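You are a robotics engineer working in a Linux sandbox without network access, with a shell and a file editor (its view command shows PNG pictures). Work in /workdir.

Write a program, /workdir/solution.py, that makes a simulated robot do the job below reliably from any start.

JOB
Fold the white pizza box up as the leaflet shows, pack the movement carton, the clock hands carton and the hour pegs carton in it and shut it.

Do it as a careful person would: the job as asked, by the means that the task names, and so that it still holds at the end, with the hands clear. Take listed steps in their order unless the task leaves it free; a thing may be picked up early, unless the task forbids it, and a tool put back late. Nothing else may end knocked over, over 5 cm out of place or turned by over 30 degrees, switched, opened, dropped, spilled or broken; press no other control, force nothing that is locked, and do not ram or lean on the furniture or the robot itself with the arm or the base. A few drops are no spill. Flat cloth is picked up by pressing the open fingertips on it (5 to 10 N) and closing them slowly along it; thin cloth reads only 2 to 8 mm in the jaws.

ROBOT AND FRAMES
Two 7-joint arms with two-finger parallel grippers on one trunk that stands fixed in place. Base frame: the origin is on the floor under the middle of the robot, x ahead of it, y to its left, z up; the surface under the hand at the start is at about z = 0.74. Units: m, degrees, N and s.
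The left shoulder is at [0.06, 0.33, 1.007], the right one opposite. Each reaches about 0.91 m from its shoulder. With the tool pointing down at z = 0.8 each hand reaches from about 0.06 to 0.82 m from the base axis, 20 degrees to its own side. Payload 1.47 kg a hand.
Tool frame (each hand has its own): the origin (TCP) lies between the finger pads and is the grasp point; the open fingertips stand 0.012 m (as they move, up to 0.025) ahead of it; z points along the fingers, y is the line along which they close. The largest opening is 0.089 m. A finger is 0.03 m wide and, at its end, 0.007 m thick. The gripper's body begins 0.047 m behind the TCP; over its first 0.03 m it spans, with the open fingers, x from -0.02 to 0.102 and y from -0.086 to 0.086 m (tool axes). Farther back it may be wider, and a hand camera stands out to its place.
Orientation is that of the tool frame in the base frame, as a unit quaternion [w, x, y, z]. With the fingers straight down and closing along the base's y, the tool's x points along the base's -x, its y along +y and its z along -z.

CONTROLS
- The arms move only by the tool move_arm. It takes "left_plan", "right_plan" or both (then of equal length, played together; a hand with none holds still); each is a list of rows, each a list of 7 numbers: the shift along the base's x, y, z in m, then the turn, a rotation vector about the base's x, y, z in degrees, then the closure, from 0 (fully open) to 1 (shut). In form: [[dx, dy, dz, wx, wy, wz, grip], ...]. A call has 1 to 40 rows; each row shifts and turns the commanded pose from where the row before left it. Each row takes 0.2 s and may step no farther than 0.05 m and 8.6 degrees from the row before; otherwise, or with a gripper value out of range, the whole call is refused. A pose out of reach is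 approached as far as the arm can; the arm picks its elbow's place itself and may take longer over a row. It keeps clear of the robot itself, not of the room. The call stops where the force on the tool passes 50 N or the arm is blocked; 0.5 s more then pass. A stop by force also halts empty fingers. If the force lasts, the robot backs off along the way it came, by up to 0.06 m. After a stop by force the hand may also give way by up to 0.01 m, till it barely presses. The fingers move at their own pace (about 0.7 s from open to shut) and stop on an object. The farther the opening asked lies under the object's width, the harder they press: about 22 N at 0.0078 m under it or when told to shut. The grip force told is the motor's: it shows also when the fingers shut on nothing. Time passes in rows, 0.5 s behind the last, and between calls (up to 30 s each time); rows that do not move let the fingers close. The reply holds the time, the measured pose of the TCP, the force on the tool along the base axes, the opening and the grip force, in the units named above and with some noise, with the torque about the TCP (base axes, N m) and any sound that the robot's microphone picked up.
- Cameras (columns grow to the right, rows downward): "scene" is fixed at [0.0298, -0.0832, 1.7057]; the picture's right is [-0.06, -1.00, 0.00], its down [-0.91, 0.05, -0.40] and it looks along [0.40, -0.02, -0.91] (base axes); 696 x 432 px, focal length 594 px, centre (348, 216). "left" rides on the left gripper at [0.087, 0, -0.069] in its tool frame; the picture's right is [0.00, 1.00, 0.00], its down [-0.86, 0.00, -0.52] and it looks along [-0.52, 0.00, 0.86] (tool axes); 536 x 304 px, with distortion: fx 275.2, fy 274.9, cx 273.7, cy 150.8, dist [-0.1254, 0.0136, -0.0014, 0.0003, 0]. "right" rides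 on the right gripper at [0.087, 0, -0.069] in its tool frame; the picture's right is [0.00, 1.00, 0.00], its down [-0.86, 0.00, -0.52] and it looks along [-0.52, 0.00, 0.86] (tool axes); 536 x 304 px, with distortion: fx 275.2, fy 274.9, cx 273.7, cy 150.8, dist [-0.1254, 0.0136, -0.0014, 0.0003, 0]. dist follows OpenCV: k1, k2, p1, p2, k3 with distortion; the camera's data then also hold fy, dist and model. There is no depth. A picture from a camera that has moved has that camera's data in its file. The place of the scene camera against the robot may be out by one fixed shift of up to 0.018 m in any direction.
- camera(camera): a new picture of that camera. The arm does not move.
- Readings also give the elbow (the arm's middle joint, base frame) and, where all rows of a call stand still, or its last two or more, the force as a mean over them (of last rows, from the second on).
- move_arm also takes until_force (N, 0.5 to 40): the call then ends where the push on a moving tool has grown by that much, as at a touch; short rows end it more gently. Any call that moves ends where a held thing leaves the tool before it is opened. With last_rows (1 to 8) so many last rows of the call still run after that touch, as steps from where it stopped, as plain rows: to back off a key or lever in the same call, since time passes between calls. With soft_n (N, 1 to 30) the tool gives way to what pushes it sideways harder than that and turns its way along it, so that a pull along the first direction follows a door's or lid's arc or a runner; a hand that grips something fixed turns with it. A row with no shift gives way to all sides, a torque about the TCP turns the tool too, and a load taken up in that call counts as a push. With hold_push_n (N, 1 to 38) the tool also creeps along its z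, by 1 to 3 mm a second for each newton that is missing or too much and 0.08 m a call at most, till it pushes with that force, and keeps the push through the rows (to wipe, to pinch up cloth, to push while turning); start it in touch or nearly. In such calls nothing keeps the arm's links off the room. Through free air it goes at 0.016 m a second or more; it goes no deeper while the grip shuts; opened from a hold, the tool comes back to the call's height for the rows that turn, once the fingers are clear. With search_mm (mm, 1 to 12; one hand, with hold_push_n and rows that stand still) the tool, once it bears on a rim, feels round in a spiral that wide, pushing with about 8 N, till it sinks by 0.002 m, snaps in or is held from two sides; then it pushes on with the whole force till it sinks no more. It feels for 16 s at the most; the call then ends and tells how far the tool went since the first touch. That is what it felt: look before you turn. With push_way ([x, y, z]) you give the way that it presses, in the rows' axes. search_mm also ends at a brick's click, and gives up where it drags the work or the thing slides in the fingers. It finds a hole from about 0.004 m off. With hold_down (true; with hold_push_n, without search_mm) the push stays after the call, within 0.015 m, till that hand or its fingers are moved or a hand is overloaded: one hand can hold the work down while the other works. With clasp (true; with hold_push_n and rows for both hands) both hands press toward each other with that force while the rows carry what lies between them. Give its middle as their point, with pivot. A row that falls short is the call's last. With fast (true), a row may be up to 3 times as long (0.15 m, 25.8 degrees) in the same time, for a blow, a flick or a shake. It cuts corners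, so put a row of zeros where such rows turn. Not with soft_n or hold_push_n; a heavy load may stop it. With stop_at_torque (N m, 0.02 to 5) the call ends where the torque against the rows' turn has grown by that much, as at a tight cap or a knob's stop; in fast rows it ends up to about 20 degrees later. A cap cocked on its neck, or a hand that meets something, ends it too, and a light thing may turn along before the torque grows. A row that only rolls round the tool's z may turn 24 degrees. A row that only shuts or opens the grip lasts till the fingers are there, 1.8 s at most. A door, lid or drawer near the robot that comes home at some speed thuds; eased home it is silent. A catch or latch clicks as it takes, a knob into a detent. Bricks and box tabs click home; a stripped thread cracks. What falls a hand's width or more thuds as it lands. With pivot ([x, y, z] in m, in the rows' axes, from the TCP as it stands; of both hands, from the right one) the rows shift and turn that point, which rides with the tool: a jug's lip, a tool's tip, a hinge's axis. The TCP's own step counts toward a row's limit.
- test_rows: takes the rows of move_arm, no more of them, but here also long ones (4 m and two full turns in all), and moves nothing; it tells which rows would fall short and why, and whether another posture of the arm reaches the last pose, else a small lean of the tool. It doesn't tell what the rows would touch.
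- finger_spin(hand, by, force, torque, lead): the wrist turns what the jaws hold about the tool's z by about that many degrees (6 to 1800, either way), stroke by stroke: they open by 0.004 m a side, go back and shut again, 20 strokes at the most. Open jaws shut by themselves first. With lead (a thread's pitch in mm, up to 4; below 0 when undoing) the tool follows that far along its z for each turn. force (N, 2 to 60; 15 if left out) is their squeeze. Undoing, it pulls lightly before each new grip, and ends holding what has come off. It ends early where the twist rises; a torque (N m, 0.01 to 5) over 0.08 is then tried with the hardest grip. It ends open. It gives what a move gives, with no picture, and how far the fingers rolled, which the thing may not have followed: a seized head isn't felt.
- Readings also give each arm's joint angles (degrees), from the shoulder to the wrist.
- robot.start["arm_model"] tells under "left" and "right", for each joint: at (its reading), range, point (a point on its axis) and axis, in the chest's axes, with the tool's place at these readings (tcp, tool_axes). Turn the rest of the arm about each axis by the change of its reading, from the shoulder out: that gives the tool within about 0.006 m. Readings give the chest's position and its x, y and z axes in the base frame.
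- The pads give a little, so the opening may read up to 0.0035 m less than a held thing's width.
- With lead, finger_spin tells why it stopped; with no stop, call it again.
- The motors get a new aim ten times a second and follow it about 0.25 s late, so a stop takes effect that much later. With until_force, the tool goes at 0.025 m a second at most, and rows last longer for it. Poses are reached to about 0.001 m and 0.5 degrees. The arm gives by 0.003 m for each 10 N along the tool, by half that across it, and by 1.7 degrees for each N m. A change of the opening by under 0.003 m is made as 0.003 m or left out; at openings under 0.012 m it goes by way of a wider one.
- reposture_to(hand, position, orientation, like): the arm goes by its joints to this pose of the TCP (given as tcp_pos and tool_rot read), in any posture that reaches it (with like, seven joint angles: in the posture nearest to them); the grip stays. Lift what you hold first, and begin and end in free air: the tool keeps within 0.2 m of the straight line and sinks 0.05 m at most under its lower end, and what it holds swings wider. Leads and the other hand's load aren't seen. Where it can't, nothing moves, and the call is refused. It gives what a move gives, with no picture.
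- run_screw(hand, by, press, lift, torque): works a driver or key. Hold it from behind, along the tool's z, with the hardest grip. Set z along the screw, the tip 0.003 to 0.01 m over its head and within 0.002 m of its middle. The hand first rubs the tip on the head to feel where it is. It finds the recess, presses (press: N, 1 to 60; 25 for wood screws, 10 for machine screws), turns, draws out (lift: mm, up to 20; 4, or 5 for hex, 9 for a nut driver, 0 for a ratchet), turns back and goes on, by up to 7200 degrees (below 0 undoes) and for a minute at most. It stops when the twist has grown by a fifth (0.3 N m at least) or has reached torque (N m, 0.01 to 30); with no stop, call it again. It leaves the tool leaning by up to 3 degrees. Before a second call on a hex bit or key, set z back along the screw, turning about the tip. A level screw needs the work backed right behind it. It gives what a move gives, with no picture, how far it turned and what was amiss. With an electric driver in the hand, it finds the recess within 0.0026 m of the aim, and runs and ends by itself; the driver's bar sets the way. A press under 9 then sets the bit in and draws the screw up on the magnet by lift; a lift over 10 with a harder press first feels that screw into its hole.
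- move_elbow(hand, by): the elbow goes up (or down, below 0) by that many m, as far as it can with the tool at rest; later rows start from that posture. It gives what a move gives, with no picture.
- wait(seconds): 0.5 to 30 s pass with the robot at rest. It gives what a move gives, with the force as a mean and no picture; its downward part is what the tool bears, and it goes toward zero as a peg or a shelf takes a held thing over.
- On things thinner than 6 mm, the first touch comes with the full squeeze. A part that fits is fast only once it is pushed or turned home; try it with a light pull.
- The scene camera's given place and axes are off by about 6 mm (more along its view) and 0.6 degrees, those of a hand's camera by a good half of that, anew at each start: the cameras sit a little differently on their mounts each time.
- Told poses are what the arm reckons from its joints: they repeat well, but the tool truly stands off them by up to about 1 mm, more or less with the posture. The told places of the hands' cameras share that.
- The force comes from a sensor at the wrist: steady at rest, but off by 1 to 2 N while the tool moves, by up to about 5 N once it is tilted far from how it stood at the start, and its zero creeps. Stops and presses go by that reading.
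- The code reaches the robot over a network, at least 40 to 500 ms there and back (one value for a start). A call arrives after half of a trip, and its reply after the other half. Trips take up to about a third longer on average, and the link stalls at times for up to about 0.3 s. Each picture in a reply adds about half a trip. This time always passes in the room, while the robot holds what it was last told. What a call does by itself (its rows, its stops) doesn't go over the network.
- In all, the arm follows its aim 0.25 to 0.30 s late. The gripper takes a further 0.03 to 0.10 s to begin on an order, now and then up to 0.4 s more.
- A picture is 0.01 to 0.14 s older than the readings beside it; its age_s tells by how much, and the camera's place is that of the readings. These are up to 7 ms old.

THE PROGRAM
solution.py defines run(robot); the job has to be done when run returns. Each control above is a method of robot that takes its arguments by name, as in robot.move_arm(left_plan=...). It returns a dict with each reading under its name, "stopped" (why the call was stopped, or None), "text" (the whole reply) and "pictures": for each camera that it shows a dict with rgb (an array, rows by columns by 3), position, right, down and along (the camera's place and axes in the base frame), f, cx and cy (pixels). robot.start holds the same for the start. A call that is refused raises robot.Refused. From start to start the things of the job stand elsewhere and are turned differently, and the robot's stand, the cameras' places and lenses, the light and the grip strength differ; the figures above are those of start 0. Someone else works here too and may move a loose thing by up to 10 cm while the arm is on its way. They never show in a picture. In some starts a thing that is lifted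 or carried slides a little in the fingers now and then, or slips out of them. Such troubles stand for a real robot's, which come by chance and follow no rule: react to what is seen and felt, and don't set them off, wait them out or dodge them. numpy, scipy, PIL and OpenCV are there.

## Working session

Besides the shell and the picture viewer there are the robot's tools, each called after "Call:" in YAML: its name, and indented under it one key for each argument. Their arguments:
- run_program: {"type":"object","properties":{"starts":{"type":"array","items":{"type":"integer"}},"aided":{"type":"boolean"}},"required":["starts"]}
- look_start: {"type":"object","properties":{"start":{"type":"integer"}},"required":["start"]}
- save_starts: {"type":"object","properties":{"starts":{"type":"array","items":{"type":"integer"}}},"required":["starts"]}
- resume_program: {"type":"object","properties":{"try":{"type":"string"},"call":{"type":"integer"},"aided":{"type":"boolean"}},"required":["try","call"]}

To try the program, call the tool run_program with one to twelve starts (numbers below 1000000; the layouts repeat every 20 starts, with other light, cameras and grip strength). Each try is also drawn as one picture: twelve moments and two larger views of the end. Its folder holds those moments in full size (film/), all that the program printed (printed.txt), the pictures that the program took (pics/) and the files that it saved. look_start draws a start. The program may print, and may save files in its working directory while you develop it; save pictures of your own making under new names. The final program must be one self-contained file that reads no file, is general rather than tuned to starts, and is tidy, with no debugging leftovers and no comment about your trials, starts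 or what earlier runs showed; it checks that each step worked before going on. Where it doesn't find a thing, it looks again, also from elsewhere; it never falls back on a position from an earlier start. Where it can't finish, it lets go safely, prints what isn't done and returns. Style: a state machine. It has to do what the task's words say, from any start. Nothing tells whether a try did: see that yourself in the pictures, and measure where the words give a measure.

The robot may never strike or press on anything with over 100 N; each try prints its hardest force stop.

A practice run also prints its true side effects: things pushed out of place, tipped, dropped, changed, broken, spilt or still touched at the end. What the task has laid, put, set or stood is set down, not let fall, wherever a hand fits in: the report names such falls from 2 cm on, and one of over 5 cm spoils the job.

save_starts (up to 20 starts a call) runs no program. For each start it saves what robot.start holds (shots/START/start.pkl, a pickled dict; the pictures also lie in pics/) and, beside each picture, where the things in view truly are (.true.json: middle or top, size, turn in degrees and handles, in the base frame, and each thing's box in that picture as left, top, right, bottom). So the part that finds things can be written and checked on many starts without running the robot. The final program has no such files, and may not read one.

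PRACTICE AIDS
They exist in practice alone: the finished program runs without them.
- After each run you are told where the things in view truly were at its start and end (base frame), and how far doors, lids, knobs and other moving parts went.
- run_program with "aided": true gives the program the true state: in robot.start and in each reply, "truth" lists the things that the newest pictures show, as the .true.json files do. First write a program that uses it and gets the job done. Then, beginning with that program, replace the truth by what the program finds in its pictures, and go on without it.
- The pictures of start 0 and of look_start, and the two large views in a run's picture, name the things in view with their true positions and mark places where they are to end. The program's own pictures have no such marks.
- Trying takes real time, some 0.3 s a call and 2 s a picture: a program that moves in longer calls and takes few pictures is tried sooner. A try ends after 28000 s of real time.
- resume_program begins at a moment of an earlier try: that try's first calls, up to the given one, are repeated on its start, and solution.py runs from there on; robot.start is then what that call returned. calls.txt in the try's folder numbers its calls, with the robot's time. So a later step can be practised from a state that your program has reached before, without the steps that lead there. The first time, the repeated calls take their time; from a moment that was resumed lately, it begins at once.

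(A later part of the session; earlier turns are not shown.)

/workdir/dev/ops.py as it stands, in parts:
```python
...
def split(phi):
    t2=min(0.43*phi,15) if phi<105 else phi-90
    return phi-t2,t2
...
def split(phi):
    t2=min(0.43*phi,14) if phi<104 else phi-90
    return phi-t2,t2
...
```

Call:
run_program:
  starts: [322,332,333,334,336,337,338,339]

```text
start 322: the program ran to its end; ended at 1045 s after 511 calls; force stops 0; side effects: none; picture: runs/114_start322/film.png
truly, at the start (base frame, m): white pizza box middle [0.492, -0.262, 0.741], turned -178.0 degrees; movement carton middle [0.473, 0.001, 0.763], turned 9.0 degrees; white pizza box inside top [0.492, -0.263, 0.743], turned -178.0 degrees; clock hands carton middle [0.459, 0.085, 0.76], turned 9.0 degrees; hour pegs carton middle [0.447, 0.159, 0.761], turned 9.0 degrees; white pizza box right side middle [0.371, -0.266, 0.741], turned to 0.0 degrees (shut 90.0, open 0.0); white pizza box back wall middle [0.496, -0.378, 0.741], turned to -0.0 degrees (shut 90.0, open 0.0); order goods board middle [0.46, 0.08, 0.746], turned 9.0 degrees; white pizza box front wall middle [0.488, -0.145, 0.741], turned to -0.0 degrees (shut 90.0, open 0.0); white pizza box right back ear middle [0.375, -0.381, 0.741], turned to 0.0 degrees (shut 90.0, open 0.0); white pizza box left side middle [0.613, -0.258, 0.741], turned to 0.0 degrees (shut 90.0, open 0.0); white pizza box right front ear middle [0.367, -0.148, 0.741], turned to -0.0 degrees (shut 90.0, open 0.0); white pizza box wall top middle [0.487, -0.118, 0.741], turned to -0.0 degrees (shut 90.0, open 0.0); white pizza box inner wall middle [0.486, -0.09, 0.741], turned to 0.0 degrees (shut 90.0, open 0.0); white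 pizza box left back ear middle [0.617, -0.373, 0.741], turned to 0.0 degrees (shut 90.0, open 0.0); white pizza box left front ear middle [0.609, -0.14, 0.741], turned to -0.0 degrees (shut 90.0, open 0.0)
truly, at the end (base frame, m): white pizza box middle [0.402, -0.227, 0.741], turned 179.0 degrees; white pizza box back wall middle [0.4, -0.319, 0.766], turned to 87.5 degrees (shut 90.0, open 0.0); white pizza box left back ear middle [0.47, -0.316, 0.766], turned to 89.4 degrees (shut 90.0, open 0.0); white pizza box lid middle [0.402, -0.234, 0.79], turned to 92.9 degrees (shut 90.0, open 0.0); white pizza box right lid wing middle [0.312, -0.229, 0.771], turned to 95.7 degrees (shut 90.0, open 0.0); white pizza box right side middle [0.305, -0.225, 0.766], turned to 89.7 degrees (shut 90.0, open 0.0); white pizza box left lid wing middle [0.491, -0.232, 0.771], turned to 97.4 degrees (shut 90.0, open 0.0); green cloth middle [0.582, 0.329, 0.757], its own corners [[0.541, 0.444, 0.741], [0.57, 0.353, 0.74], [0.698, 0.233, 0.741], [0.517, 0.293, 0.741]], 25% lying open; white pizza box left side middle [0.499, -0.228, 0.766], turned to 89.3 degrees (shut 90.0, open 0.0); white pizza box wall top middle [0.403, -0.138, 0.791], turned to 90.3 degrees (shut 90.0, open 0.0); white pizza box lid flap middle [0.403, -0.146, 0.769], turned to 86.7 degrees (shut 90.0, open 0.0); white pizza box inner wall middle [0.403, -0.142, 0.766], turned to 88.9 degrees (shut 90.0, open 0.0); white pizza box front wall middle [0.403, -0.135, 0.766], turned to 89.4 degrees (shut 90.0, open 0.0)
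truly, parts that move: white pizza box right side turns from 90 (shut) to 0 (open) degrees: 0 at the start, 0 to 144.2 on the way, 89.7 at the end; white pizza box back wall turns from 90 (shut) to 0 (open) degrees: -0 at the start, -0.2 to 90.5 on the way, 87.5 at the end; white pizza box front wall turns from 90 (shut) to 0 (open) degrees: -0 at the start, -0 to 91 on the way, 89.4 at the end; white pizza box right back ear turns from 90 (shut) to 0 (open) degrees: 0 at the start, -22.5 to 149.8 on the way, 89.4 at the end; white pizza box left side turns from 90 (shut) to 0 (open) degrees: 0 at the start, 0 to 147.7 on the way, 89.3 at the end; white pizza box right front ear turns from 90 (shut) to 0 (open) degrees: -0 at the start, -22.6 to 148.7 on the way, 89.6 at the end; white pizza box wall top turns from 90 (shut) to 0 (open) degrees: -0 at the start, -0 to 97 on the way, 90.3 at the end; white pizza box inner wall turns from 90 (shut) to 0 (open) degrees: 0 at the start, 0 to 109.9 on the way, 88.9 at the end
The box is folded, packed and shut.

start 332: the program ran to its end; ended at 1078 s after 500 calls; force stops 0; side effects: none; picture: runs/114_start332/film.png
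truly, at the start (base frame, m): white pizza box middle [0.428, -0.166, 0.741], turned 179.0 degrees; movement carton middle [0.358, 0.14, 0.763], turned -90.0 degrees; white pizza box inside top [0.428, -0.168, 0.743], turned 179.0 degrees; clock hands carton middle [0.443, 0.14, 0.76], turned -90.0 degrees; hour pegs carton middle [0.518, 0.14, 0.761], turned -90.0 degrees; white pizza box left back ear middle [0.548, -0.283, 0.741], turned to 0.0 degrees (shut 90.0, open 0.0); white pizza box left lid wing middle [0.537, -0.398, 0.741], turned to 0.0 degrees (shut 90.0, open 0.0); white pizza box back wall middle [0.427, -0.282, 0.741], turned to -0.0 degrees (shut 90.0, open 0.0); box folding leaflet middle [0.74, -0.172, 0.873], turned -86.0 degrees; white pizza box left side middle [0.55, -0.167, 0.741], turned to 0.0 degrees (shut 90.0, open 0.0); white pizza box lid middle [0.426, -0.393, 0.741], turned to 0.0 degrees (shut 90.0, open 0.0); order goods board middle [0.438, 0.14, 0.746], turned -90.0 degrees; white pizza box lid flap middle [0.425, -0.5, 0.741], turned to 0.0 degrees (shut 90.0, open 0.0); white pizza box right back ear middle [0.306, -0.281, 0.741], turned to 0.0 degrees (shut 90.0, open 0.0); white pizza box right lid wing middle [0.315, -0.396, 0.741], turned to 0.0 degrees (shut 90.0, open 0.0); white pizza box inner wall middle [0.43, 0.005, 0.741], turned to 0.0 degrees (shut 90.0, open 0.0)
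truly, at the end (base frame, m): white pizza box middle [0.464, -0.152, 0.741], turned 180.0 degrees; green cloth middle [0.532, 0.429, 0.757], its own corners [[0.491, 0.544, 0.741], [0.52, 0.452, 0.74], [0.648, 0.333, 0.741], [0.468, 0.392, 0.741]], 25% lying open; white pizza box back wall middle [0.464, -0.245, 0.766], turned to 87.5 degrees (shut 90.0, open 0.0); white pizza box left back ear middle [0.533, -0.241, 0.766], turned to 89.4 degrees (shut 90.0, open 0.0); white pizza box right lid wing middle [0.374, -0.155, 0.771], turned to 95.5 degrees (shut 90.0, open 0.0); white pizza box right side middle [0.368, -0.152, 0.766], turned to 89.9 degrees (shut 90.0, open 0.0); white pizza box lid middle [0.464, -0.159, 0.79], turned to 92.8 degrees (shut 90.0, open 0.0); order goods board middle [0.438, 0.14, 0.746], turned -90.0 degrees
truly, parts that move: white pizza box left back ear turns from 90 (shut) to 0 (open) degrees: 0 at the start, -37.8 to 155 on the way, 89.4 at the end; white pizza box left lid wing turns from 90 (shut) to 0 (open) degrees: 0 at the start, 0 to 167 on the way, 97.4 at the end; white pizza box back wall turns from 90 (shut) to 0 (open) degrees: -0 at the start, -0.2 to 90.5 on the way, 87.5 at the end; white pizza box left side turns from 90 (shut) to 0 (open) degrees: 0 at the start, 0 to 148.8 on the way, 89.8 at the end; white pizza box lid turns from 90 (shut) to 0 (open) degrees: 0 at the start, 0 to 92.8 on the way, 92.8 at the end; white pizza box lid flap turns from 90 (shut) to 0 (open) degrees: 0 at the start, 0 to 96.9 on the way, 86.8 at the end; white pizza box right back ear turns from 90 (shut) to 0 (open) degrees: 0 at the start, -60.1 to 155 on the way, 89.4 at the end; white pizza box right lid wing turns from 90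 (shut) to 0 (open) degrees: 0 at the start, 0 to 163.9 on the way, 95.5 at the end
The box is folded, packed and shut.

start 333: the program ran to its end; ended at 1013 s after 492 calls; force stops 0; side effects: none; picture: runs/114_start333/film.png
truly, at the start (base frame, m): white pizza box middle [0.504, -0.232, 0.741], turned -179.0 degrees; movement carton middle [0.56, 0.075, 0.763], turned 81.0 degrees; white pizza box inside top [0.504, -0.233, 0.743], turned -179.0 degrees; clock hands carton middle [0.476, 0.089, 0.76], turned 81.0 degrees; hour pegs carton middle [0.402, 0.101, 0.761], turned 81.0 degrees; order goods board middle [0.481, 0.088, 0.746], turned 81.0 degrees; white pizza box right side middle [0.382, -0.234, 0.741], turned to 0.0 degrees (shut 90.0, open 0.0); white pizza box right back ear middle [0.385, -0.35, 0.741], turned to 0.0 degrees (shut 90.0, open 0.0); white pizza box inner wall middle [0.5, -0.06, 0.741], turned to 0.0 degrees (shut 90.0, open 0.0); white pizza box right front ear middle [0.38, -0.117, 0.741], turned to -0.0 degrees (shut 90.0, open 0.0); white pizza box back wall middle [0.506, -0.348, 0.741], turned to -0.0 degrees (shut 90.0, open 0.0); white pizza box wall top middle [0.5, -0.088, 0.741], turned to -0.0 degrees (shut 90.0, open 0.0); white pizza box front wall middle [0.501, -0.115, 0.741], turned to -0.0 degrees (shut 90.0, open 0.0); green cloth middle [0.582, 0.329, 0.757], its own corners [[0.541, 0.444, 0.741], [0.57, 0.353, 0.74], [0.698, 0.233, 0.741], [0.517, 0.293, 0.741]], 25% lying open; white pizza box right lid wing middle [0.398, -0.465, 0.741], turned to 0.0 degrees (shut 90.0, open 0.0); white pizza box lid middle [0.509, -0.459, 0.741], turned to 0.0 degrees (shut 90.0, open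 0.0)
truly, at the end (base frame, m): white pizza box middle [0.494, -0.174, 0.741], turned 171.0 degrees; white pizza box back wall middle [0.48, -0.266, 0.766], turned to 87.4 degrees (shut 90.0, open 0.0); green cloth middle [0.582, 0.329, 0.757], its own corners [[0.541, 0.444, 0.741], [0.57, 0.353, 0.74], [0.698, 0.233, 0.741], [0.517, 0.293, 0.741]], 25% lying open; white pizza box left back ear middle [0.549, -0.272, 0.766], turned to 89.4 degrees (shut 90.0, open 0.0); white pizza box right lid wing middle [0.405, -0.164, 0.771], turned to 96.9 degrees (shut 90.0, open 0.0); white pizza box lid middle [0.493, -0.181, 0.79], turned to 92.6 degrees (shut 90.0, open 0.0); white pizza box right side middle [0.399, -0.159, 0.766], turned to 91.0 degrees (shut 90.0, open 0.0)
truly, parts that move: white pizza box right side turns from 90 (shut) to 0 (open) degrees: 0 at the start, 0 to 147.3 on the way, 91 at the end; white pizza box right back ear turns from 90 (shut) to 0 (open) degrees: 0 at the start, -30.7 to 152.4 on the way, 89.5 at the end; white pizza box inner wall turns from 90 (shut) to 0 (open) degrees: 0 at the start, 0 to 109.7 on the way, 88.5 at the end; white pizza box right front ear turns from 90 (shut) to 0 (open) degrees: -0 at the start, -30.7 to 151.2 on the way, 89.6 at the end; white pizza box back wall turns from 90 (shut) to 0 (open) degrees: -0 at the start, -0.1 to 90.5 on the way, 87.4 at the end; white pizza box wall top turns from 90 (shut) to 0 (open) degrees: -0 at the start, -0 to 96.2 on the way, 90.6 at the end; white pizza box front wall turns from 90 (shut) to 0 (open) degrees: -0 at the start, -0 to 90.6 on the way, 89.4 at the end; white pizza box right lid wing turns from 90 (shut) to 0 (open) degrees: 0 at the start, 0 to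 166.6 on the way, 96.9 at the end
The box is folded, packed and shut.

start 334: the program ran to its end; ended at 1143 s after 550 calls; force stops 0; side effects: none; picture: runs/114_start334/film.png
truly, at the start (base frame, m): white pizza box middle [0.498, -0.304, 0.741], turned -176.0 degrees; movement carton middle [0.382, 0.107, 0.763], turned -104.0 degrees; white pizza box inside top [0.498, -0.306, 0.743], turned -176.0 degrees; clock hands carton middle [0.465, 0.087, 0.76], turned -104.0 degrees; hour pegs carton middle [0.538, 0.069, 0.761], turned -104.0 degrees; order goods board middle [0.46, 0.088, 0.746], turned -104.0 degrees; white pizza box right side middle [0.377, -0.313, 0.741], turned to 0.0 degrees (shut 90.0, open 0.0); white pizza box right front ear middle [0.369, -0.195, 0.741], turned to -0.0 degrees (shut 90.0, open 0.0); white pizza box inner wall middle [0.486, -0.133, 0.741], turned to 0.0 degrees (shut 90.0, open 0.0); white pizza box front wall middle [0.49, -0.188, 0.741], turned to -0.0 degrees (shut 90.0, open 0.0); white pizza box right back ear middle [0.386, -0.428, 0.741], turned to 0.0 degrees (shut 90.0, open 0.0); white pizza box wall top middle [0.488, -0.16, 0.741], turned to -0.0 degrees (shut 90.0, open 0.0); white pizza box back wall middle [0.506, -0.42, 0.741], turned to -0.0 degrees (shut 90.0, open 0.0); white pizza box left side middle [0.619, -0.296, 0.741], turned to 0.0 degrees (shut 90.0, open 0.0); white pizza box left front ear middle [0.611, -0.178, 0.741], turned to -0.0 degrees (shut 90.0, open 0.0); white pizza box right lid wing middle [0.404, -0.542, 0.741], turned to 0.0 degrees (shut 90.0, open 0.0)
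truly, at the end (base frame, m): white pizza box middle [0.431, -0.193, 0.741], turned -172.0 degrees; white pizza box back wall middle [0.443, -0.285, 0.766], turned to 87.4 degrees (shut 90.0, open 0.0); white pizza box right lid wing middle [0.342, -0.209, 0.772], turned to 96.6 degrees (shut 90.0, open 0.0); white pizza box left back ear middle [0.512, -0.272, 0.766], turned to 89.4 degrees (shut 90.0, open 0.0); white pizza box right side middle [0.335, -0.206, 0.766], turned to 89.6 degrees (shut 90.0, open 0.0); white pizza box lid middle [0.432, -0.2, 0.791], turned to 92.1 degrees (shut 90.0, open 0.0); green cloth middle [0.582, 0.329, 0.757], its own corners [[0.541, 0.444, 0.741], [0.57, 0.352, 0.74], [0.698, 0.233, 0.741], [0.518, 0.292, 0.741]], 25% lying open; white pizza box left lid wing middle [0.52, -0.185, 0.772], turned to 97.6 degrees (shut 90.0, open 0.0); white pizza box left side middle [0.527, -0.18, 0.766], turned to 89.3 degrees (shut 90.0, open 0.0); white pizza box wall top middle [0.419, -0.106, 0.79], turned to 90.6 degrees (shut 90.0, open 0.0); white pizza box lid flap middle [0.42, -0.114, 0.772], turned to 87.4 degrees (shut 90.0, open 0.0)
truly, parts that move: white pizza box right side turns from 90 (shut) to 0 (open) degrees: 0 at the start, 0 to 147.5 on the way, 89.6 at the end; white pizza box right front ear turns from 90 (shut) to 0 (open) degrees: -0 at the start, -31.5 to 150.8 on the way, 89.6 at the end; white pizza box inner wall turns from 90 (shut) to 0 (open) degrees: 0 at the start, 0 to 109.3 on the way, 88.6 at the end; white pizza box front wall turns from 90 (shut) to 0 (open) degrees: -0 at the start, -0 to 90.7 on the way, 89.4 at the end; white pizza box right back ear turns from 90 (shut) to 0 (open) degrees: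 0 at the start, -31.4 to 152 on the way, 89.4 at the end; white pizza box wall top turns from 90 (shut) to 0 (open) degrees: -0 at the start, -0 to 96.9 on the way, 90.6 at the end; white pizza box back wall turns from 90 (shut) to 0 (open) degrees: -0 at the start, -0.2 to 90.5 on the way, 87.4 at the end; white pizza box left side turns from 90 (shut) to 0 (open) degrees: 0 at the start, 0 to 146.1 on the way, 89.3 at the end
The box is folded, packed and shut.

start 336: the program ran to its end; ended at 673 s after 363 calls; force stops 0; side effects: none; picture: runs/114_start336/film.png
truly, at the start (base frame, m): white pizza box middle [0.485, -0.228, 0.741], turned 163.0 degrees; movement carton middle [0.592, 0.081, 0.763], turned 86.0 degrees; white pizza box inside top [0.484, -0.23, 0.743], turned 163.0 degrees; clock hands carton middle [0.508, 0.088, 0.76], turned 86.0 degrees; hour pegs carton middle [0.433, 0.093, 0.761], turned 86.0 degrees; order goods board middle [0.513, 0.087, 0.746], turned 86.0 degrees; white pizza box right side middle [0.369, -0.193, 0.741], turned to 0.0 degrees (shut 90.0, open 0.0); white pizza box right back ear middle [0.335, -0.304, 0.741], turned to 0.0 degrees (shut 90.0, open 0.0); white pizza box back wall middle [0.451, -0.34, 0.741], turned to -0.0 degrees (shut 90.0, open 0.0); green cloth middle [0.582, 0.379, 0.757], its own corners [[0.541, 0.494, 0.741], [0.57, 0.403, 0.74], [0.698, 0.283, 0.741], [0.517, 0.343, 0.741]], 25% lying open; white pizza box right front ear middle [0.403, -0.081, 0.741], turned to -0.0 degrees (shut 90.0, open 0.0); white pizza box front wall middle [0.518, -0.117, 0.741], turned to -0.0 degrees (shut 90.0, open 0.0); white pizza box right lid wing middle [0.311, -0.417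, 0.741], turned to 0.0 degrees (shut 90.0, open 0.0); white pizza box inner wall middle [0.534, -0.064, 0.741], turned to 0.0 degrees (shut 90.0, open 0.0); white pizza box lid middle [0.418, -0.446, 0.741], turned to 0.0 degrees (shut 90.0, open 0.0); white pizza box wall top middle [0.527, -0.09, 0.741], turned to -0.0 degrees (shut 90.0, open 0.0)
truly, at the end (base frame, m): white pizza box middle [0.463, -0.201, 0.742], turned 179.0 degrees; movement carton middle [0.592, 0.081, 0.763], turned 86.0 degrees; white pizza box inside top [0.463, -0.203, 0.743], turned 179.0 degrees; clock hands carton middle [0.508, 0.088, 0.76], turned 86.0 degrees; white pizza box right back ear middle [0.393, -0.29, 0.766], turned to 87.6 degrees (shut 90.0, open 0.0); white pizza box left lid wing middle [0.552, -0.433, 0.761], turned to 90.6 degrees (shut 90.0, open 0.0); white pizza box right lid wing middle [0.371, -0.431, 0.76], turned to 96.7 degrees (shut 90.0, open 0.0); white pizza box right side middle [0.367, -0.2, 0.766], turned to 90.1 degrees (shut 90.0, open 0.0); white pizza box back wall middle [0.462, -0.317, 0.742], turned to -0.0 degrees (shut 90.0, open 0.0); white pizza box lid middle [0.461, -0.428, 0.741], turned to 0.0 degrees (shut 90.0, open 0.0); white pizza box left back ear middle [0.531, -0.292, 0.766], turned to 86.8 degrees (shut 90.0, open 0.0); white pizza box lid flap middle [0.459, -0.535, 0.742], turned to 0.0 degrees (shut 90.0, open 0.0); white pizza box wall top middle [0.464, -0.113, 0.79], turned to 93.9 degrees (shut 90.0, open 0.0); white pizza box inner wall middle [0.464, -0.116, 0.766], turned to 85.2 degrees (shut 90.0, open 0.0); white pizza box left side middle [0.56, -0.202, 0.766], turned to 89.7 degrees (shut 90.0, open 0.0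); box folding leaflet middle [0.8, -0.217, 0.873], turned -101.0 degrees
truly, parts that move: white pizza box right side turns from 90 (shut) to 0 (open) degrees: 0 at the start, 0 to 152.2 on the way, 90.1 at the end; white pizza box right back ear turns from 90 (shut) to 0 (open) degrees: 0 at the start, -50.6 to 154.6 on the way, 87.6 at the end; white pizza box back wall turns from 90 (shut) to 0 (open) degrees: -0 at the start, -0.1 to -0 on the way, -0 at the end; white pizza box right front ear turns from 90 (shut) to 0 (open) degrees: -0 at the start, -50.7 to 151.9 on the way, 89.6 at the end; white pizza box front wall turns from 90 (shut) to 0 (open) degrees: -0 at the start, -0 to 90.5 on the way, 89.4 at the end; white pizza box right lid wing turns from 90 (shut) to 0 (open) degrees: 0 at the start, 0 to 165.2 on the way, 96.7 at the end; white pizza box inner wall turns from 90 (shut) to 0 (open) degrees: 0 at the start, 0 to 110.4 on the way, 85.2 at the end; white pizza box lid turns from 90 (shut) to 0 (open) degrees: 0 at the start, 0 to 0.1 on the way, 0 at the end
raise the far wing: the left hand fell short in row 7 (row 7: the arm would meet the other arm; short by 0.015 m and 0.0 degrees)
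backing off: the left hand fell short in row 1 (row 1: the arm would meet the other arm; short by 0.004 m and 0.0 degrees)
backing off: the left hand fell short in row 1 (row 1: the arm would meet the other arm; short by 0.011 m and 0.0 degrees)
raise the far wing: the left hand fell short in row 2 (row 2: the arm would meet the other arm; short by 0.0 m and 4.0 degrees)
raise the far wing: there is no room to work
raise the far wing: there is no room to work
raise the far wing: there is no room to work
raise the far wing: there is no room to work
raise the far wing: there is no room to work
raise the far wing: there is no room to work
Not done: raise the far wing, raise the lid's flap, pack the first carton, pack the second carton, pack the third carton, crease the back wall, shut the lid, take the hands away

start 337: the program ran to its end; ended at 951 s after 514 calls; force stops 0; side effects: none; picture: runs/114_start337/film.png
truly, at the start (base frame, m): white pizza box middle [0.472, -0.173, 0.741], turned -169.0 degrees; movement carton middle [0.37, 0.173, 0.763], turned -109.0 degrees; white pizza box inside top [0.473, -0.175, 0.743], turned -169.0 degrees; clock hands carton middle [0.451, 0.146, 0.76], turned -109.0 degrees; hour pegs carton middle [0.522, 0.123, 0.761], turned -109.0 degrees; order goods board middle [0.446, 0.148, 0.746], turned -109.0 degrees; green cloth middle [0.532, 0.429, 0.757], its own corners [[0.491, 0.544, 0.741], [0.52, 0.453, 0.74], [0.648, 0.333, 0.741], [0.467, 0.393, 0.741]], 25% lying open; white pizza box inner wall middle [0.441, -0.005, 0.741], turned to 0.0 degrees (shut 90.0, open 0.0); white pizza box right side middle [0.353, -0.196, 0.741], turned to 0.0 degrees (shut 90.0, open 0.0); white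 pizza box wall top middle [0.446, -0.032, 0.741], turned to -0.0 degrees (shut 90.0, open 0.0); white pizza box back wall middle [0.494, -0.287, 0.741], turned to -0.0 degrees (shut 90.0, open 0.0); white pizza box right back ear middle [0.375, -0.309, 0.741], turned to 0.0 degrees (shut 90.0, open 0.0); white pizza box front wall middle [0.451, -0.059, 0.741], turned to -0.0 degrees (shut 90.0, open 0.0); white pizza box left front ear middle [0.57, -0.035, 0.741], turned to -0.0 degrees (shut 90.0, open 0.0); white pizza box right front ear middle [0.332, -0.08, 0.741], turned to -0.0 degrees (shut 90.0, open 0.0); white pizza box left side middle [0.592, -0.151, 0.741], turned to 0.0 degrees (shut 90.0, open 0.0)
truly, at the end (base frame, m): white pizza box middle [0.458, -0.197, 0.741], turned 172.0 degrees; green cloth middle [0.532, 0.429, 0.757], its own corners [[0.491, 0.544, 0.741], [0.52, 0.453, 0.74], [0.648, 0.333, 0.741], [0.467, 0.393, 0.741]], 25% lying open; white pizza box back wall middle [0.445, -0.289, 0.766], turned to 87.5 degrees (shut 90.0, open 0.0); white pizza box left back ear middle [0.514, -0.294, 0.766], turned to 89.4 degrees (shut 90.0, open 0.0); white pizza box lid middle [0.457, -0.204, 0.79], turned to 92.9 degrees (shut 90.0, open 0.0); white pizza box right lid wing middle [0.368, -0.188, 0.771], turned to 95.6 degrees (shut 90.0, open 0.0); white pizza box right side middle [0.362, -0.183, 0.766], turned to 89.3 degrees (shut 90.0, open 0.0); white pizza box left lid wing middle [0.546, -0.213, 0.771], turned to 97.1 degrees (shut 90.0, open 0.0); white pizza box left side middle [0.554, -0.21, 0.766], turned to 89.3 degrees (shut 90.0, open 0.0); order goods board middle [0.446, 0.148, 0.746], turned -109.0 degrees
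truly, parts that move: white pizza box inner wall turns from 90 (shut) to 0 (open) degrees: 0 at the start, 0 to 109.8 on the way, 88.8 at the end; white pizza box right side turns from 90 (shut) to 0 (open) degrees: 0 at the start, 0 to 148.7 on the way, 89.3 at the end; white pizza box wall top turns from 90 (shut) to 0 (open) degrees: -0 at the start, -0 to 96.8 on the way, 90.4 at the end; white pizza box back wall turns from 90 (shut) to 0 (open) degrees: -0 at the start, -0.2 to 90.5 on the way, 87.5 at the end; white pizza box right back ear turns from 90 (shut) to 0 (open) degrees: 0 at the start, -37.2 to 151.7 on the way, 89.4 at the end; white pizza box front wall turns from 90 (shut) to 0 (open) degrees: -0 at the start, -0 to 90.6 on the way, 89.4 at the end; white pizza box left front ear turns from 90 (shut) to 0 (open) degrees: -0 at the start, -34.7 to 148.4 on the way, 89.6 at the end; white pizza box right front ear turns from 90 (shut) to 0 (open) degrees: -0 at the start, -37.2 to 150 on the way, 89.6 at the end
The box is folded, packed and shut.

start 338: the program ran to its end; ended at 1167 s after 540 calls; force stops 0; side effects: none; picture: runs/114_start338/film.png
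truly, at the start (base frame, m): white pizza box middle [0.429, -0.141, 0.741], turned 177.0 degrees; movement carton middle [0.358, 0.19, 0.763], turned -90.0 degrees; white pizza box inside top [0.429, -0.143, 0.743], turned 177.0 degrees; clock hands carton middle [0.443, 0.19, 0.76], turned -90.0 degrees; hour pegs carton middle [0.518, 0.19, 0.761], turned -90.0 degrees; order goods board middle [0.438, 0.19, 0.746], turned -90.0 degrees; white pizza box back wall middle [0.423, -0.257, 0.741], turned to -0.0 degrees (shut 90.0, open 0.0); white pizza box left side middle [0.55, -0.147, 0.741], turned to 0.0 degrees (shut 90.0, open 0.0); white pizza box front wall middle [0.435, -0.025, 0.741], turned to -0.0 degrees (shut 90.0, open 0.0); white pizza box inner wall middle [0.438, 0.03, 0.741], turned to 0.0 degrees (shut 90.0, open 0.0); white pizza box right side middle [0.308, -0.135, 0.741], turned to 0.0 degrees (shut 90.0, open 0.0); white pizza box wall top middle [0.437, 0.003, 0.741], turned to -0.0 degrees (shut 90.0, open 0.0); white pizza box left back ear middle [0.544, -0.263, 0.741], turned to 0.0 degrees (shut 90.0, open 0.0); white pizza box right back ear middle [0.302, -0.25, 0.741], turned to 0.0 degrees (shut 90.0, open 0.0); white pizza box left front ear middle [0.556, -0.03, 0.741], turned to -0.0 degrees (shut 90.0, open 0.0); box folding leaflet middle [0.708, -0.217, 0.873], turned -93.0 degrees
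truly, at the end (base frame, m): white pizza box middle [0.451, -0.159, 0.741], turned 171.0 degrees; movement carton middle [0.487, -0.13, 0.754], turned -99.0 degrees; white pizza box inside top [0.451, -0.16, 0.743], turned 171.0 degrees; clock hands carton middle [0.394, -0.156, 0.751], turned 81.0 degrees; hour pegs carton middle [0.499, 0.021, 0.749], turned -133.0 degrees; white pizza box right back ear middle [0.368, -0.237, 0.766], turned to 86.0 degrees (shut 90.0, open 0.0); white pizza box left back ear middle [0.505, -0.258, 0.766], turned to 87.7 degrees (shut 90.0, open 0.0); white pizza box back wall middle [0.433, -0.274, 0.741], turned to -0.0 degrees (shut 90.0, open 0.0); order goods board middle [0.438, 0.19, 0.746], turned -90.0 degrees; white pizza box right side middle [0.356, -0.143, 0.766], turned to 89.2 degrees (shut 90.0, open 0.0); white pizza box right lid wing middle [0.326, -0.372, 0.76], turned to 97.2 degrees (shut 90.0, open 0.0); white pizza box left side middle [0.547, -0.174, 0.766], turned to 89.5 degrees (shut 90.0, open 0.0); white pizza box left lid wing middle [0.502, -0.401, 0.76], turned to 98.7 degrees (shut 90.0, open 0.0); white pizza box wall top middle [0.466, -0.071, 0.791], turned to 90.2 degrees (shut 90.0, open 0.0); white pizza box lid middle [0.415, -0.383, 0.741], turned to 0.0 degrees (shut 90.0, open 0.0); white pizza box inner wall middle [0.465, -0.075, 0.766], turned to 88.9 degrees (shut 90.0, open 0.0)
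truly, parts that move: white pizza box back wall turns from 90 (shut) to 0 (open) degrees: -0 at the start, -0.6 to -0 on the way, -0 at the end; white pizza box left side turns from 90 (shut) to 0 (open) degrees: 0 at the start, 0 to 145.3 on the way, 89.5 at the end; white pizza box front wall turns from 90 (shut) to 0 (open) degrees: -0 at the start, -0 to 90.9 on the way, 89.4 at the end; white pizza box inner wall turns from 90 (shut) to 0 (open) degrees: 0 at the start, 0 to 109.8 on the way, 88.9 at the end; white pizza box right side turns from 90 (shut) to 0 (open) degrees: 0 at the start, 0 to 146.5 on the way, 89.2 at the end; white pizza box wall top turns from 90 (shut) to 0 (open) degrees: -0 at the start, -0 to 97 on the way, 90.2 at the end; white pizza box left back ear turns from 90 (shut) to 0 (open) degrees: 0 at the start, -26.1 to 153.6 on the way, 87.7 at the end; white pizza box right back ear turns from 90 (shut) to 0 (open) degrees: 0 at the start, -27.9 to 150 on the way, 86 at the end
pack the third carton: stopped in row 11 (left hand): the held thing left the tool; the commanded pose is now the measured one
pack the third carton: the hour pegs carton is not in view
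pack the third carton: the hour pegs carton is not in view
pack the third carton: the hour pegs carton is not in view
pack the third carton: the hour pegs carton is not in view
pack the third carton: the hour pegs carton is not in view
pack the third carton: the hour pegs carton is not in view
pack the third carton: the hour pegs carton is not in view
Not done: pack the third carton, crease the back wall, shut the lid, take the hands away

start 339: the program ran to its end; ended at 997 s after 520 calls; force stops 0; side effects: none; picture: runs/114_start339/film.png
truly, at the start (base frame, m): white pizza box middle [0.515, -0.295, 0.741], turned -167.0 degrees; movement carton middle [0.62, 0.063, 0.763], turned 107.0 degrees; white pizza box inside top [0.515, -0.297, 0.743], turned -167.0 degrees; clock hands carton middle [0.538, 0.039, 0.76], turned 107.0 degrees; hour pegs carton middle [0.466, 0.017, 0.761], turned 107.0 degrees; order goods board middle [0.543, 0.04, 0.746], turned 107.0 degrees; white pizza box right side middle [0.396, -0.322, 0.741], turned to 0.0 degrees (shut 90.0, open 0.0); white pizza box right back ear middle [0.422, -0.435, 0.741], turned to 0.0 degrees (shut 90.0, open 0.0); white pizza box right front ear middle [0.371, -0.207, 0.741], turned to -0.0 degrees (shut 90.0, open 0.0); white pizza box back wall middle [0.54, -0.409, 0.741], turned to -0.0 degrees (shut 90.0, open 0.0); white pizza box front wall middle [0.489, -0.182, 0.741], turned to -0.0 degrees (shut 90.0, open 0.0); white pizza box wall top middle [0.483, -0.155, 0.741], turned to -0.0 degrees (shut 90.0, open 0.0); white pizza box inner wall middle [0.477, -0.128, 0.741], turned to 0.0 degrees (shut 90.0, open 0.0); white pizza box left side middle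 [0.633, -0.269, 0.741], turned to 0.0 degrees (shut 90.0, open 0.0); white pizza box right lid wing middle [0.457, -0.544, 0.741], turned to 0.0 degrees (shut 90.0, open 0.0); green cloth middle [0.582, 0.329, 0.757], its own corners [[0.541, 0.444, 0.741], [0.57, 0.353, 0.74], [0.698, 0.233, 0.741], [0.517, 0.293, 0.741]], 25% lying open
truly, at the end (base frame, m): white pizza box middle [0.4, -0.214, 0.741], turned 180.0 degrees; white pizza box inside top [0.4, -0.215, 0.743], turned 180.0 degrees; white pizza box back wall middle [0.4, -0.306, 0.766], turned to 87.5 degrees (shut 90.0, open 0.0); white pizza box left back ear middle [0.469, -0.302, 0.766], turned to 89.4 degrees (shut 90.0, open 0.0); white pizza box lid middle [0.4, -0.221, 0.79], turned to 93.0 degrees (shut 90.0, open 0.0); white pizza box right lid wing middle [0.311, -0.217, 0.771], turned to 97.1 degrees (shut 90.0, open 0.0); white pizza box right side middle [0.304, -0.213, 0.766], turned to 89.8 degrees (shut 90.0, open 0.0); green cloth middle [0.582, 0.329, 0.757], its own corners [[0.541, 0.444, 0.741], [0.57, 0.353, 0.74], [0.698, 0.233, 0.741], [0.517, 0.293, 0.741]], 25% lying open; white pizza box left lid wing middle [0.49, -0.218, 0.771], turned to 96.8 degrees (shut 90.0, open 0.0); white pizza box left side middle [0.497, -0.214, 0.766], turned to 89.4 degrees (shut 90.0, open 0.0); white pizza box wall top middle [0.401, -0.125, 0.79], turned to 91.7 degrees (shut 90.0, open 0.0); white pizza box lid flap middle [0.401, -0.133, 0.769], turned to 86.6 degrees (shut 90.0, open 0.0); white pizza box inner wall middle [0.401, -0.129, 0.766], turned to 87.5 degrees (shut 90.0, open 0.0); white pizza box front wall middle [0.401, -0.122, 0.766], turned to 89.4 degrees (shut 90.0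, open 0.0)
truly, parts that move: white pizza box right side turns from 90 (shut) to 0 (open) degrees: 0 at the start, 0 to 147.2 on the way, 89.8 at the end; white pizza box right back ear turns from 90 (shut) to 0 (open) degrees: 0 at the start, -30 to 152.2 on the way, 89.4 at the end; white pizza box right front ear turns from 90 (shut) to 0 (open) degrees: -0 at the start, -30.1 to 150.3 on the way, 89.6 at the end; white pizza box back wall turns from 90 (shut) to 0 (open) degrees: -0 at the start, -0.3 to 90.5 on the way, 87.5 at the end; white pizza box front wall turns from 90 (shut) to 0 (open) degrees: -0 at the start, -0 to 90.6 on the way, 89.4 at the end; white pizza box wall top turns from 90 (shut) to 0 (open) degrees: -0 at the start, -0 to 96.9 on the way, 91.7 at the end; white pizza box inner wall turns from 90 (shut) to 0 (open) degrees: 0 at the start, 0 to 110 on the way, 87.5 at the end; white pizza box left side turns from 90 (shut) to 0 (open) degrees: 0 at the start, 0 to 148 on the way, 89.4 at the end
The box is folded, packed and shut.
```

```bash
cd /workdir; cmp solution.py keep/solution_113.py && echo same; for s in 336 338; do echo == $s; tail -n 45 runs/114_start$s/calls.txt | awk '{printf "%s:%s:%s ", $1,$2,substr($4,1,6)} END{print ""}'; ls runs/114_start$s/pics | grep png | tail -n 22 | tr '\n' ' '; echo; done; ls runs/114_start336/film; python3 - <<'E'
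import cv2,glob,numpy as np
fs=sorted(glob.glob('/workdir/runs/114_start338/pics/*.png'))[-6:]
ims=[cv2.imread(f) for f in fs]
for f,i in zip(fs,ims): cv2.putText(i,f.split('/')[-1],(4,14),0,0.5,(0,255,255),1)
cv2.imwrite('/workdir/v/a.png',np.vstack([np.hstack(ims[:3]),np.hstack(ims[3:])]))
E
```

```text
same
== 336
319:591.5:move_a 320:592.5:move_a 321:593.5:move_a 322:593.5:camera 323:596.2:move_a 324:603.3:move_a 325:608.3:move_a 326:608.3:camera 327:608.4:camera 328:609.6:move_a 329:613.3:move_a 330:615.0:move_a 331:616.2:move_a 332:617.8:move_a 333:619.0:move_a 334:619.0:camera 335:620.2:move_a 336:623.0:move_a 337:624.5:move_a 338:626.3:move_a 339:627.7:move_a 340:628.9:move_a 341:632.2:move_a 342:634.4:move_a 343:636.0:wait 344:637.0:move_a 345:638.0:move_a 346:638.0:camera 347:639.6:move_a 348:643.1:move_a 349:645.3:move_a 350:646.3:move_a 351:647.2:move_a 352:648.2:move_a 353:649.2:move_a 354:650.2:move_a 355:654.8:wait 356:656.3:move_a 357:657.3:move_a 358:658.3:move_a 359:658.4:camera 360:661.0:move_a 361:662.5:move_a 362:663.3:move_a 363:672.7:move_a 
234_right.png 242_right.png 247_left.png 255_left.png 258_left.png 259_right.png 267_left.png 281_left.png 302_left.png 316_left.png 320_left.png 328_left.png 331_left.png 332_right.png 339_right.png 352_right.png 366_right.png 370_left.png 371_right.png 378_right.png 391_right.png 405_right.png 
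== 338
496:1099.1:move_a 497:1100.4:move_e 498:1100.9:camera 499:1101.6:camera 500:1103.9:move_a 501:1105.9:move_a 502:1107.5:move_e 503:1107.9:camera 504:1108.7:camera 505:1113.1:move_a 506:1115.7:move_a 507:1116.2:camera 508:1116.9:camera 509:1119.1:move_a 510:1121.2:move_a 511:1121.7:camera 512:1122.4:camera 513:1124.6:move_a 514:1126.7:move_a 515:1127.2:camera 516:1127.9:camera 517:1132.4:move_a 518:1135.0:move_a 519:1135.5:camera 520:1136.2:camera 521:1138.5:move_a 522:1140.6:move_a 523:1141.1:camera 524:1141.8:camera 525:1144.1:move_a 526:1146.2:move_a 527:1146.7:camera 528:1147.4:camera 529:1151.9:move_a 530:1154.5:move_a 531:1155.0:camera 532:1155.7:camera 533:1158.1:move_a 534:1160.2:move_a 535:1160.7:camera 536:1161.4:camera 537:1163.6:move_a 538:1165.7:move_a 539:1166.2:camera 540:1166.9:camera 
555_left.png 556_right.png 560_left.png 561_right.png 564_left.png 565_right.png 568_left.png 569_right.png 572_left.png 573_right.png 576_left.png 577_right.png 580_left.png 581_right.png 584_left.png 585_right.png 589_left.png 590_right.png 593_left.png 594_right.png 597_left.png 598_right.png 
00_0s.png
01_29s.png
02_65s.png
03_89s.png
04_120s.png
05_152s.png
06_210s.png
07_271s.png
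08_346s.png
09_431s.png
10_562s.png
11_673s.png
```

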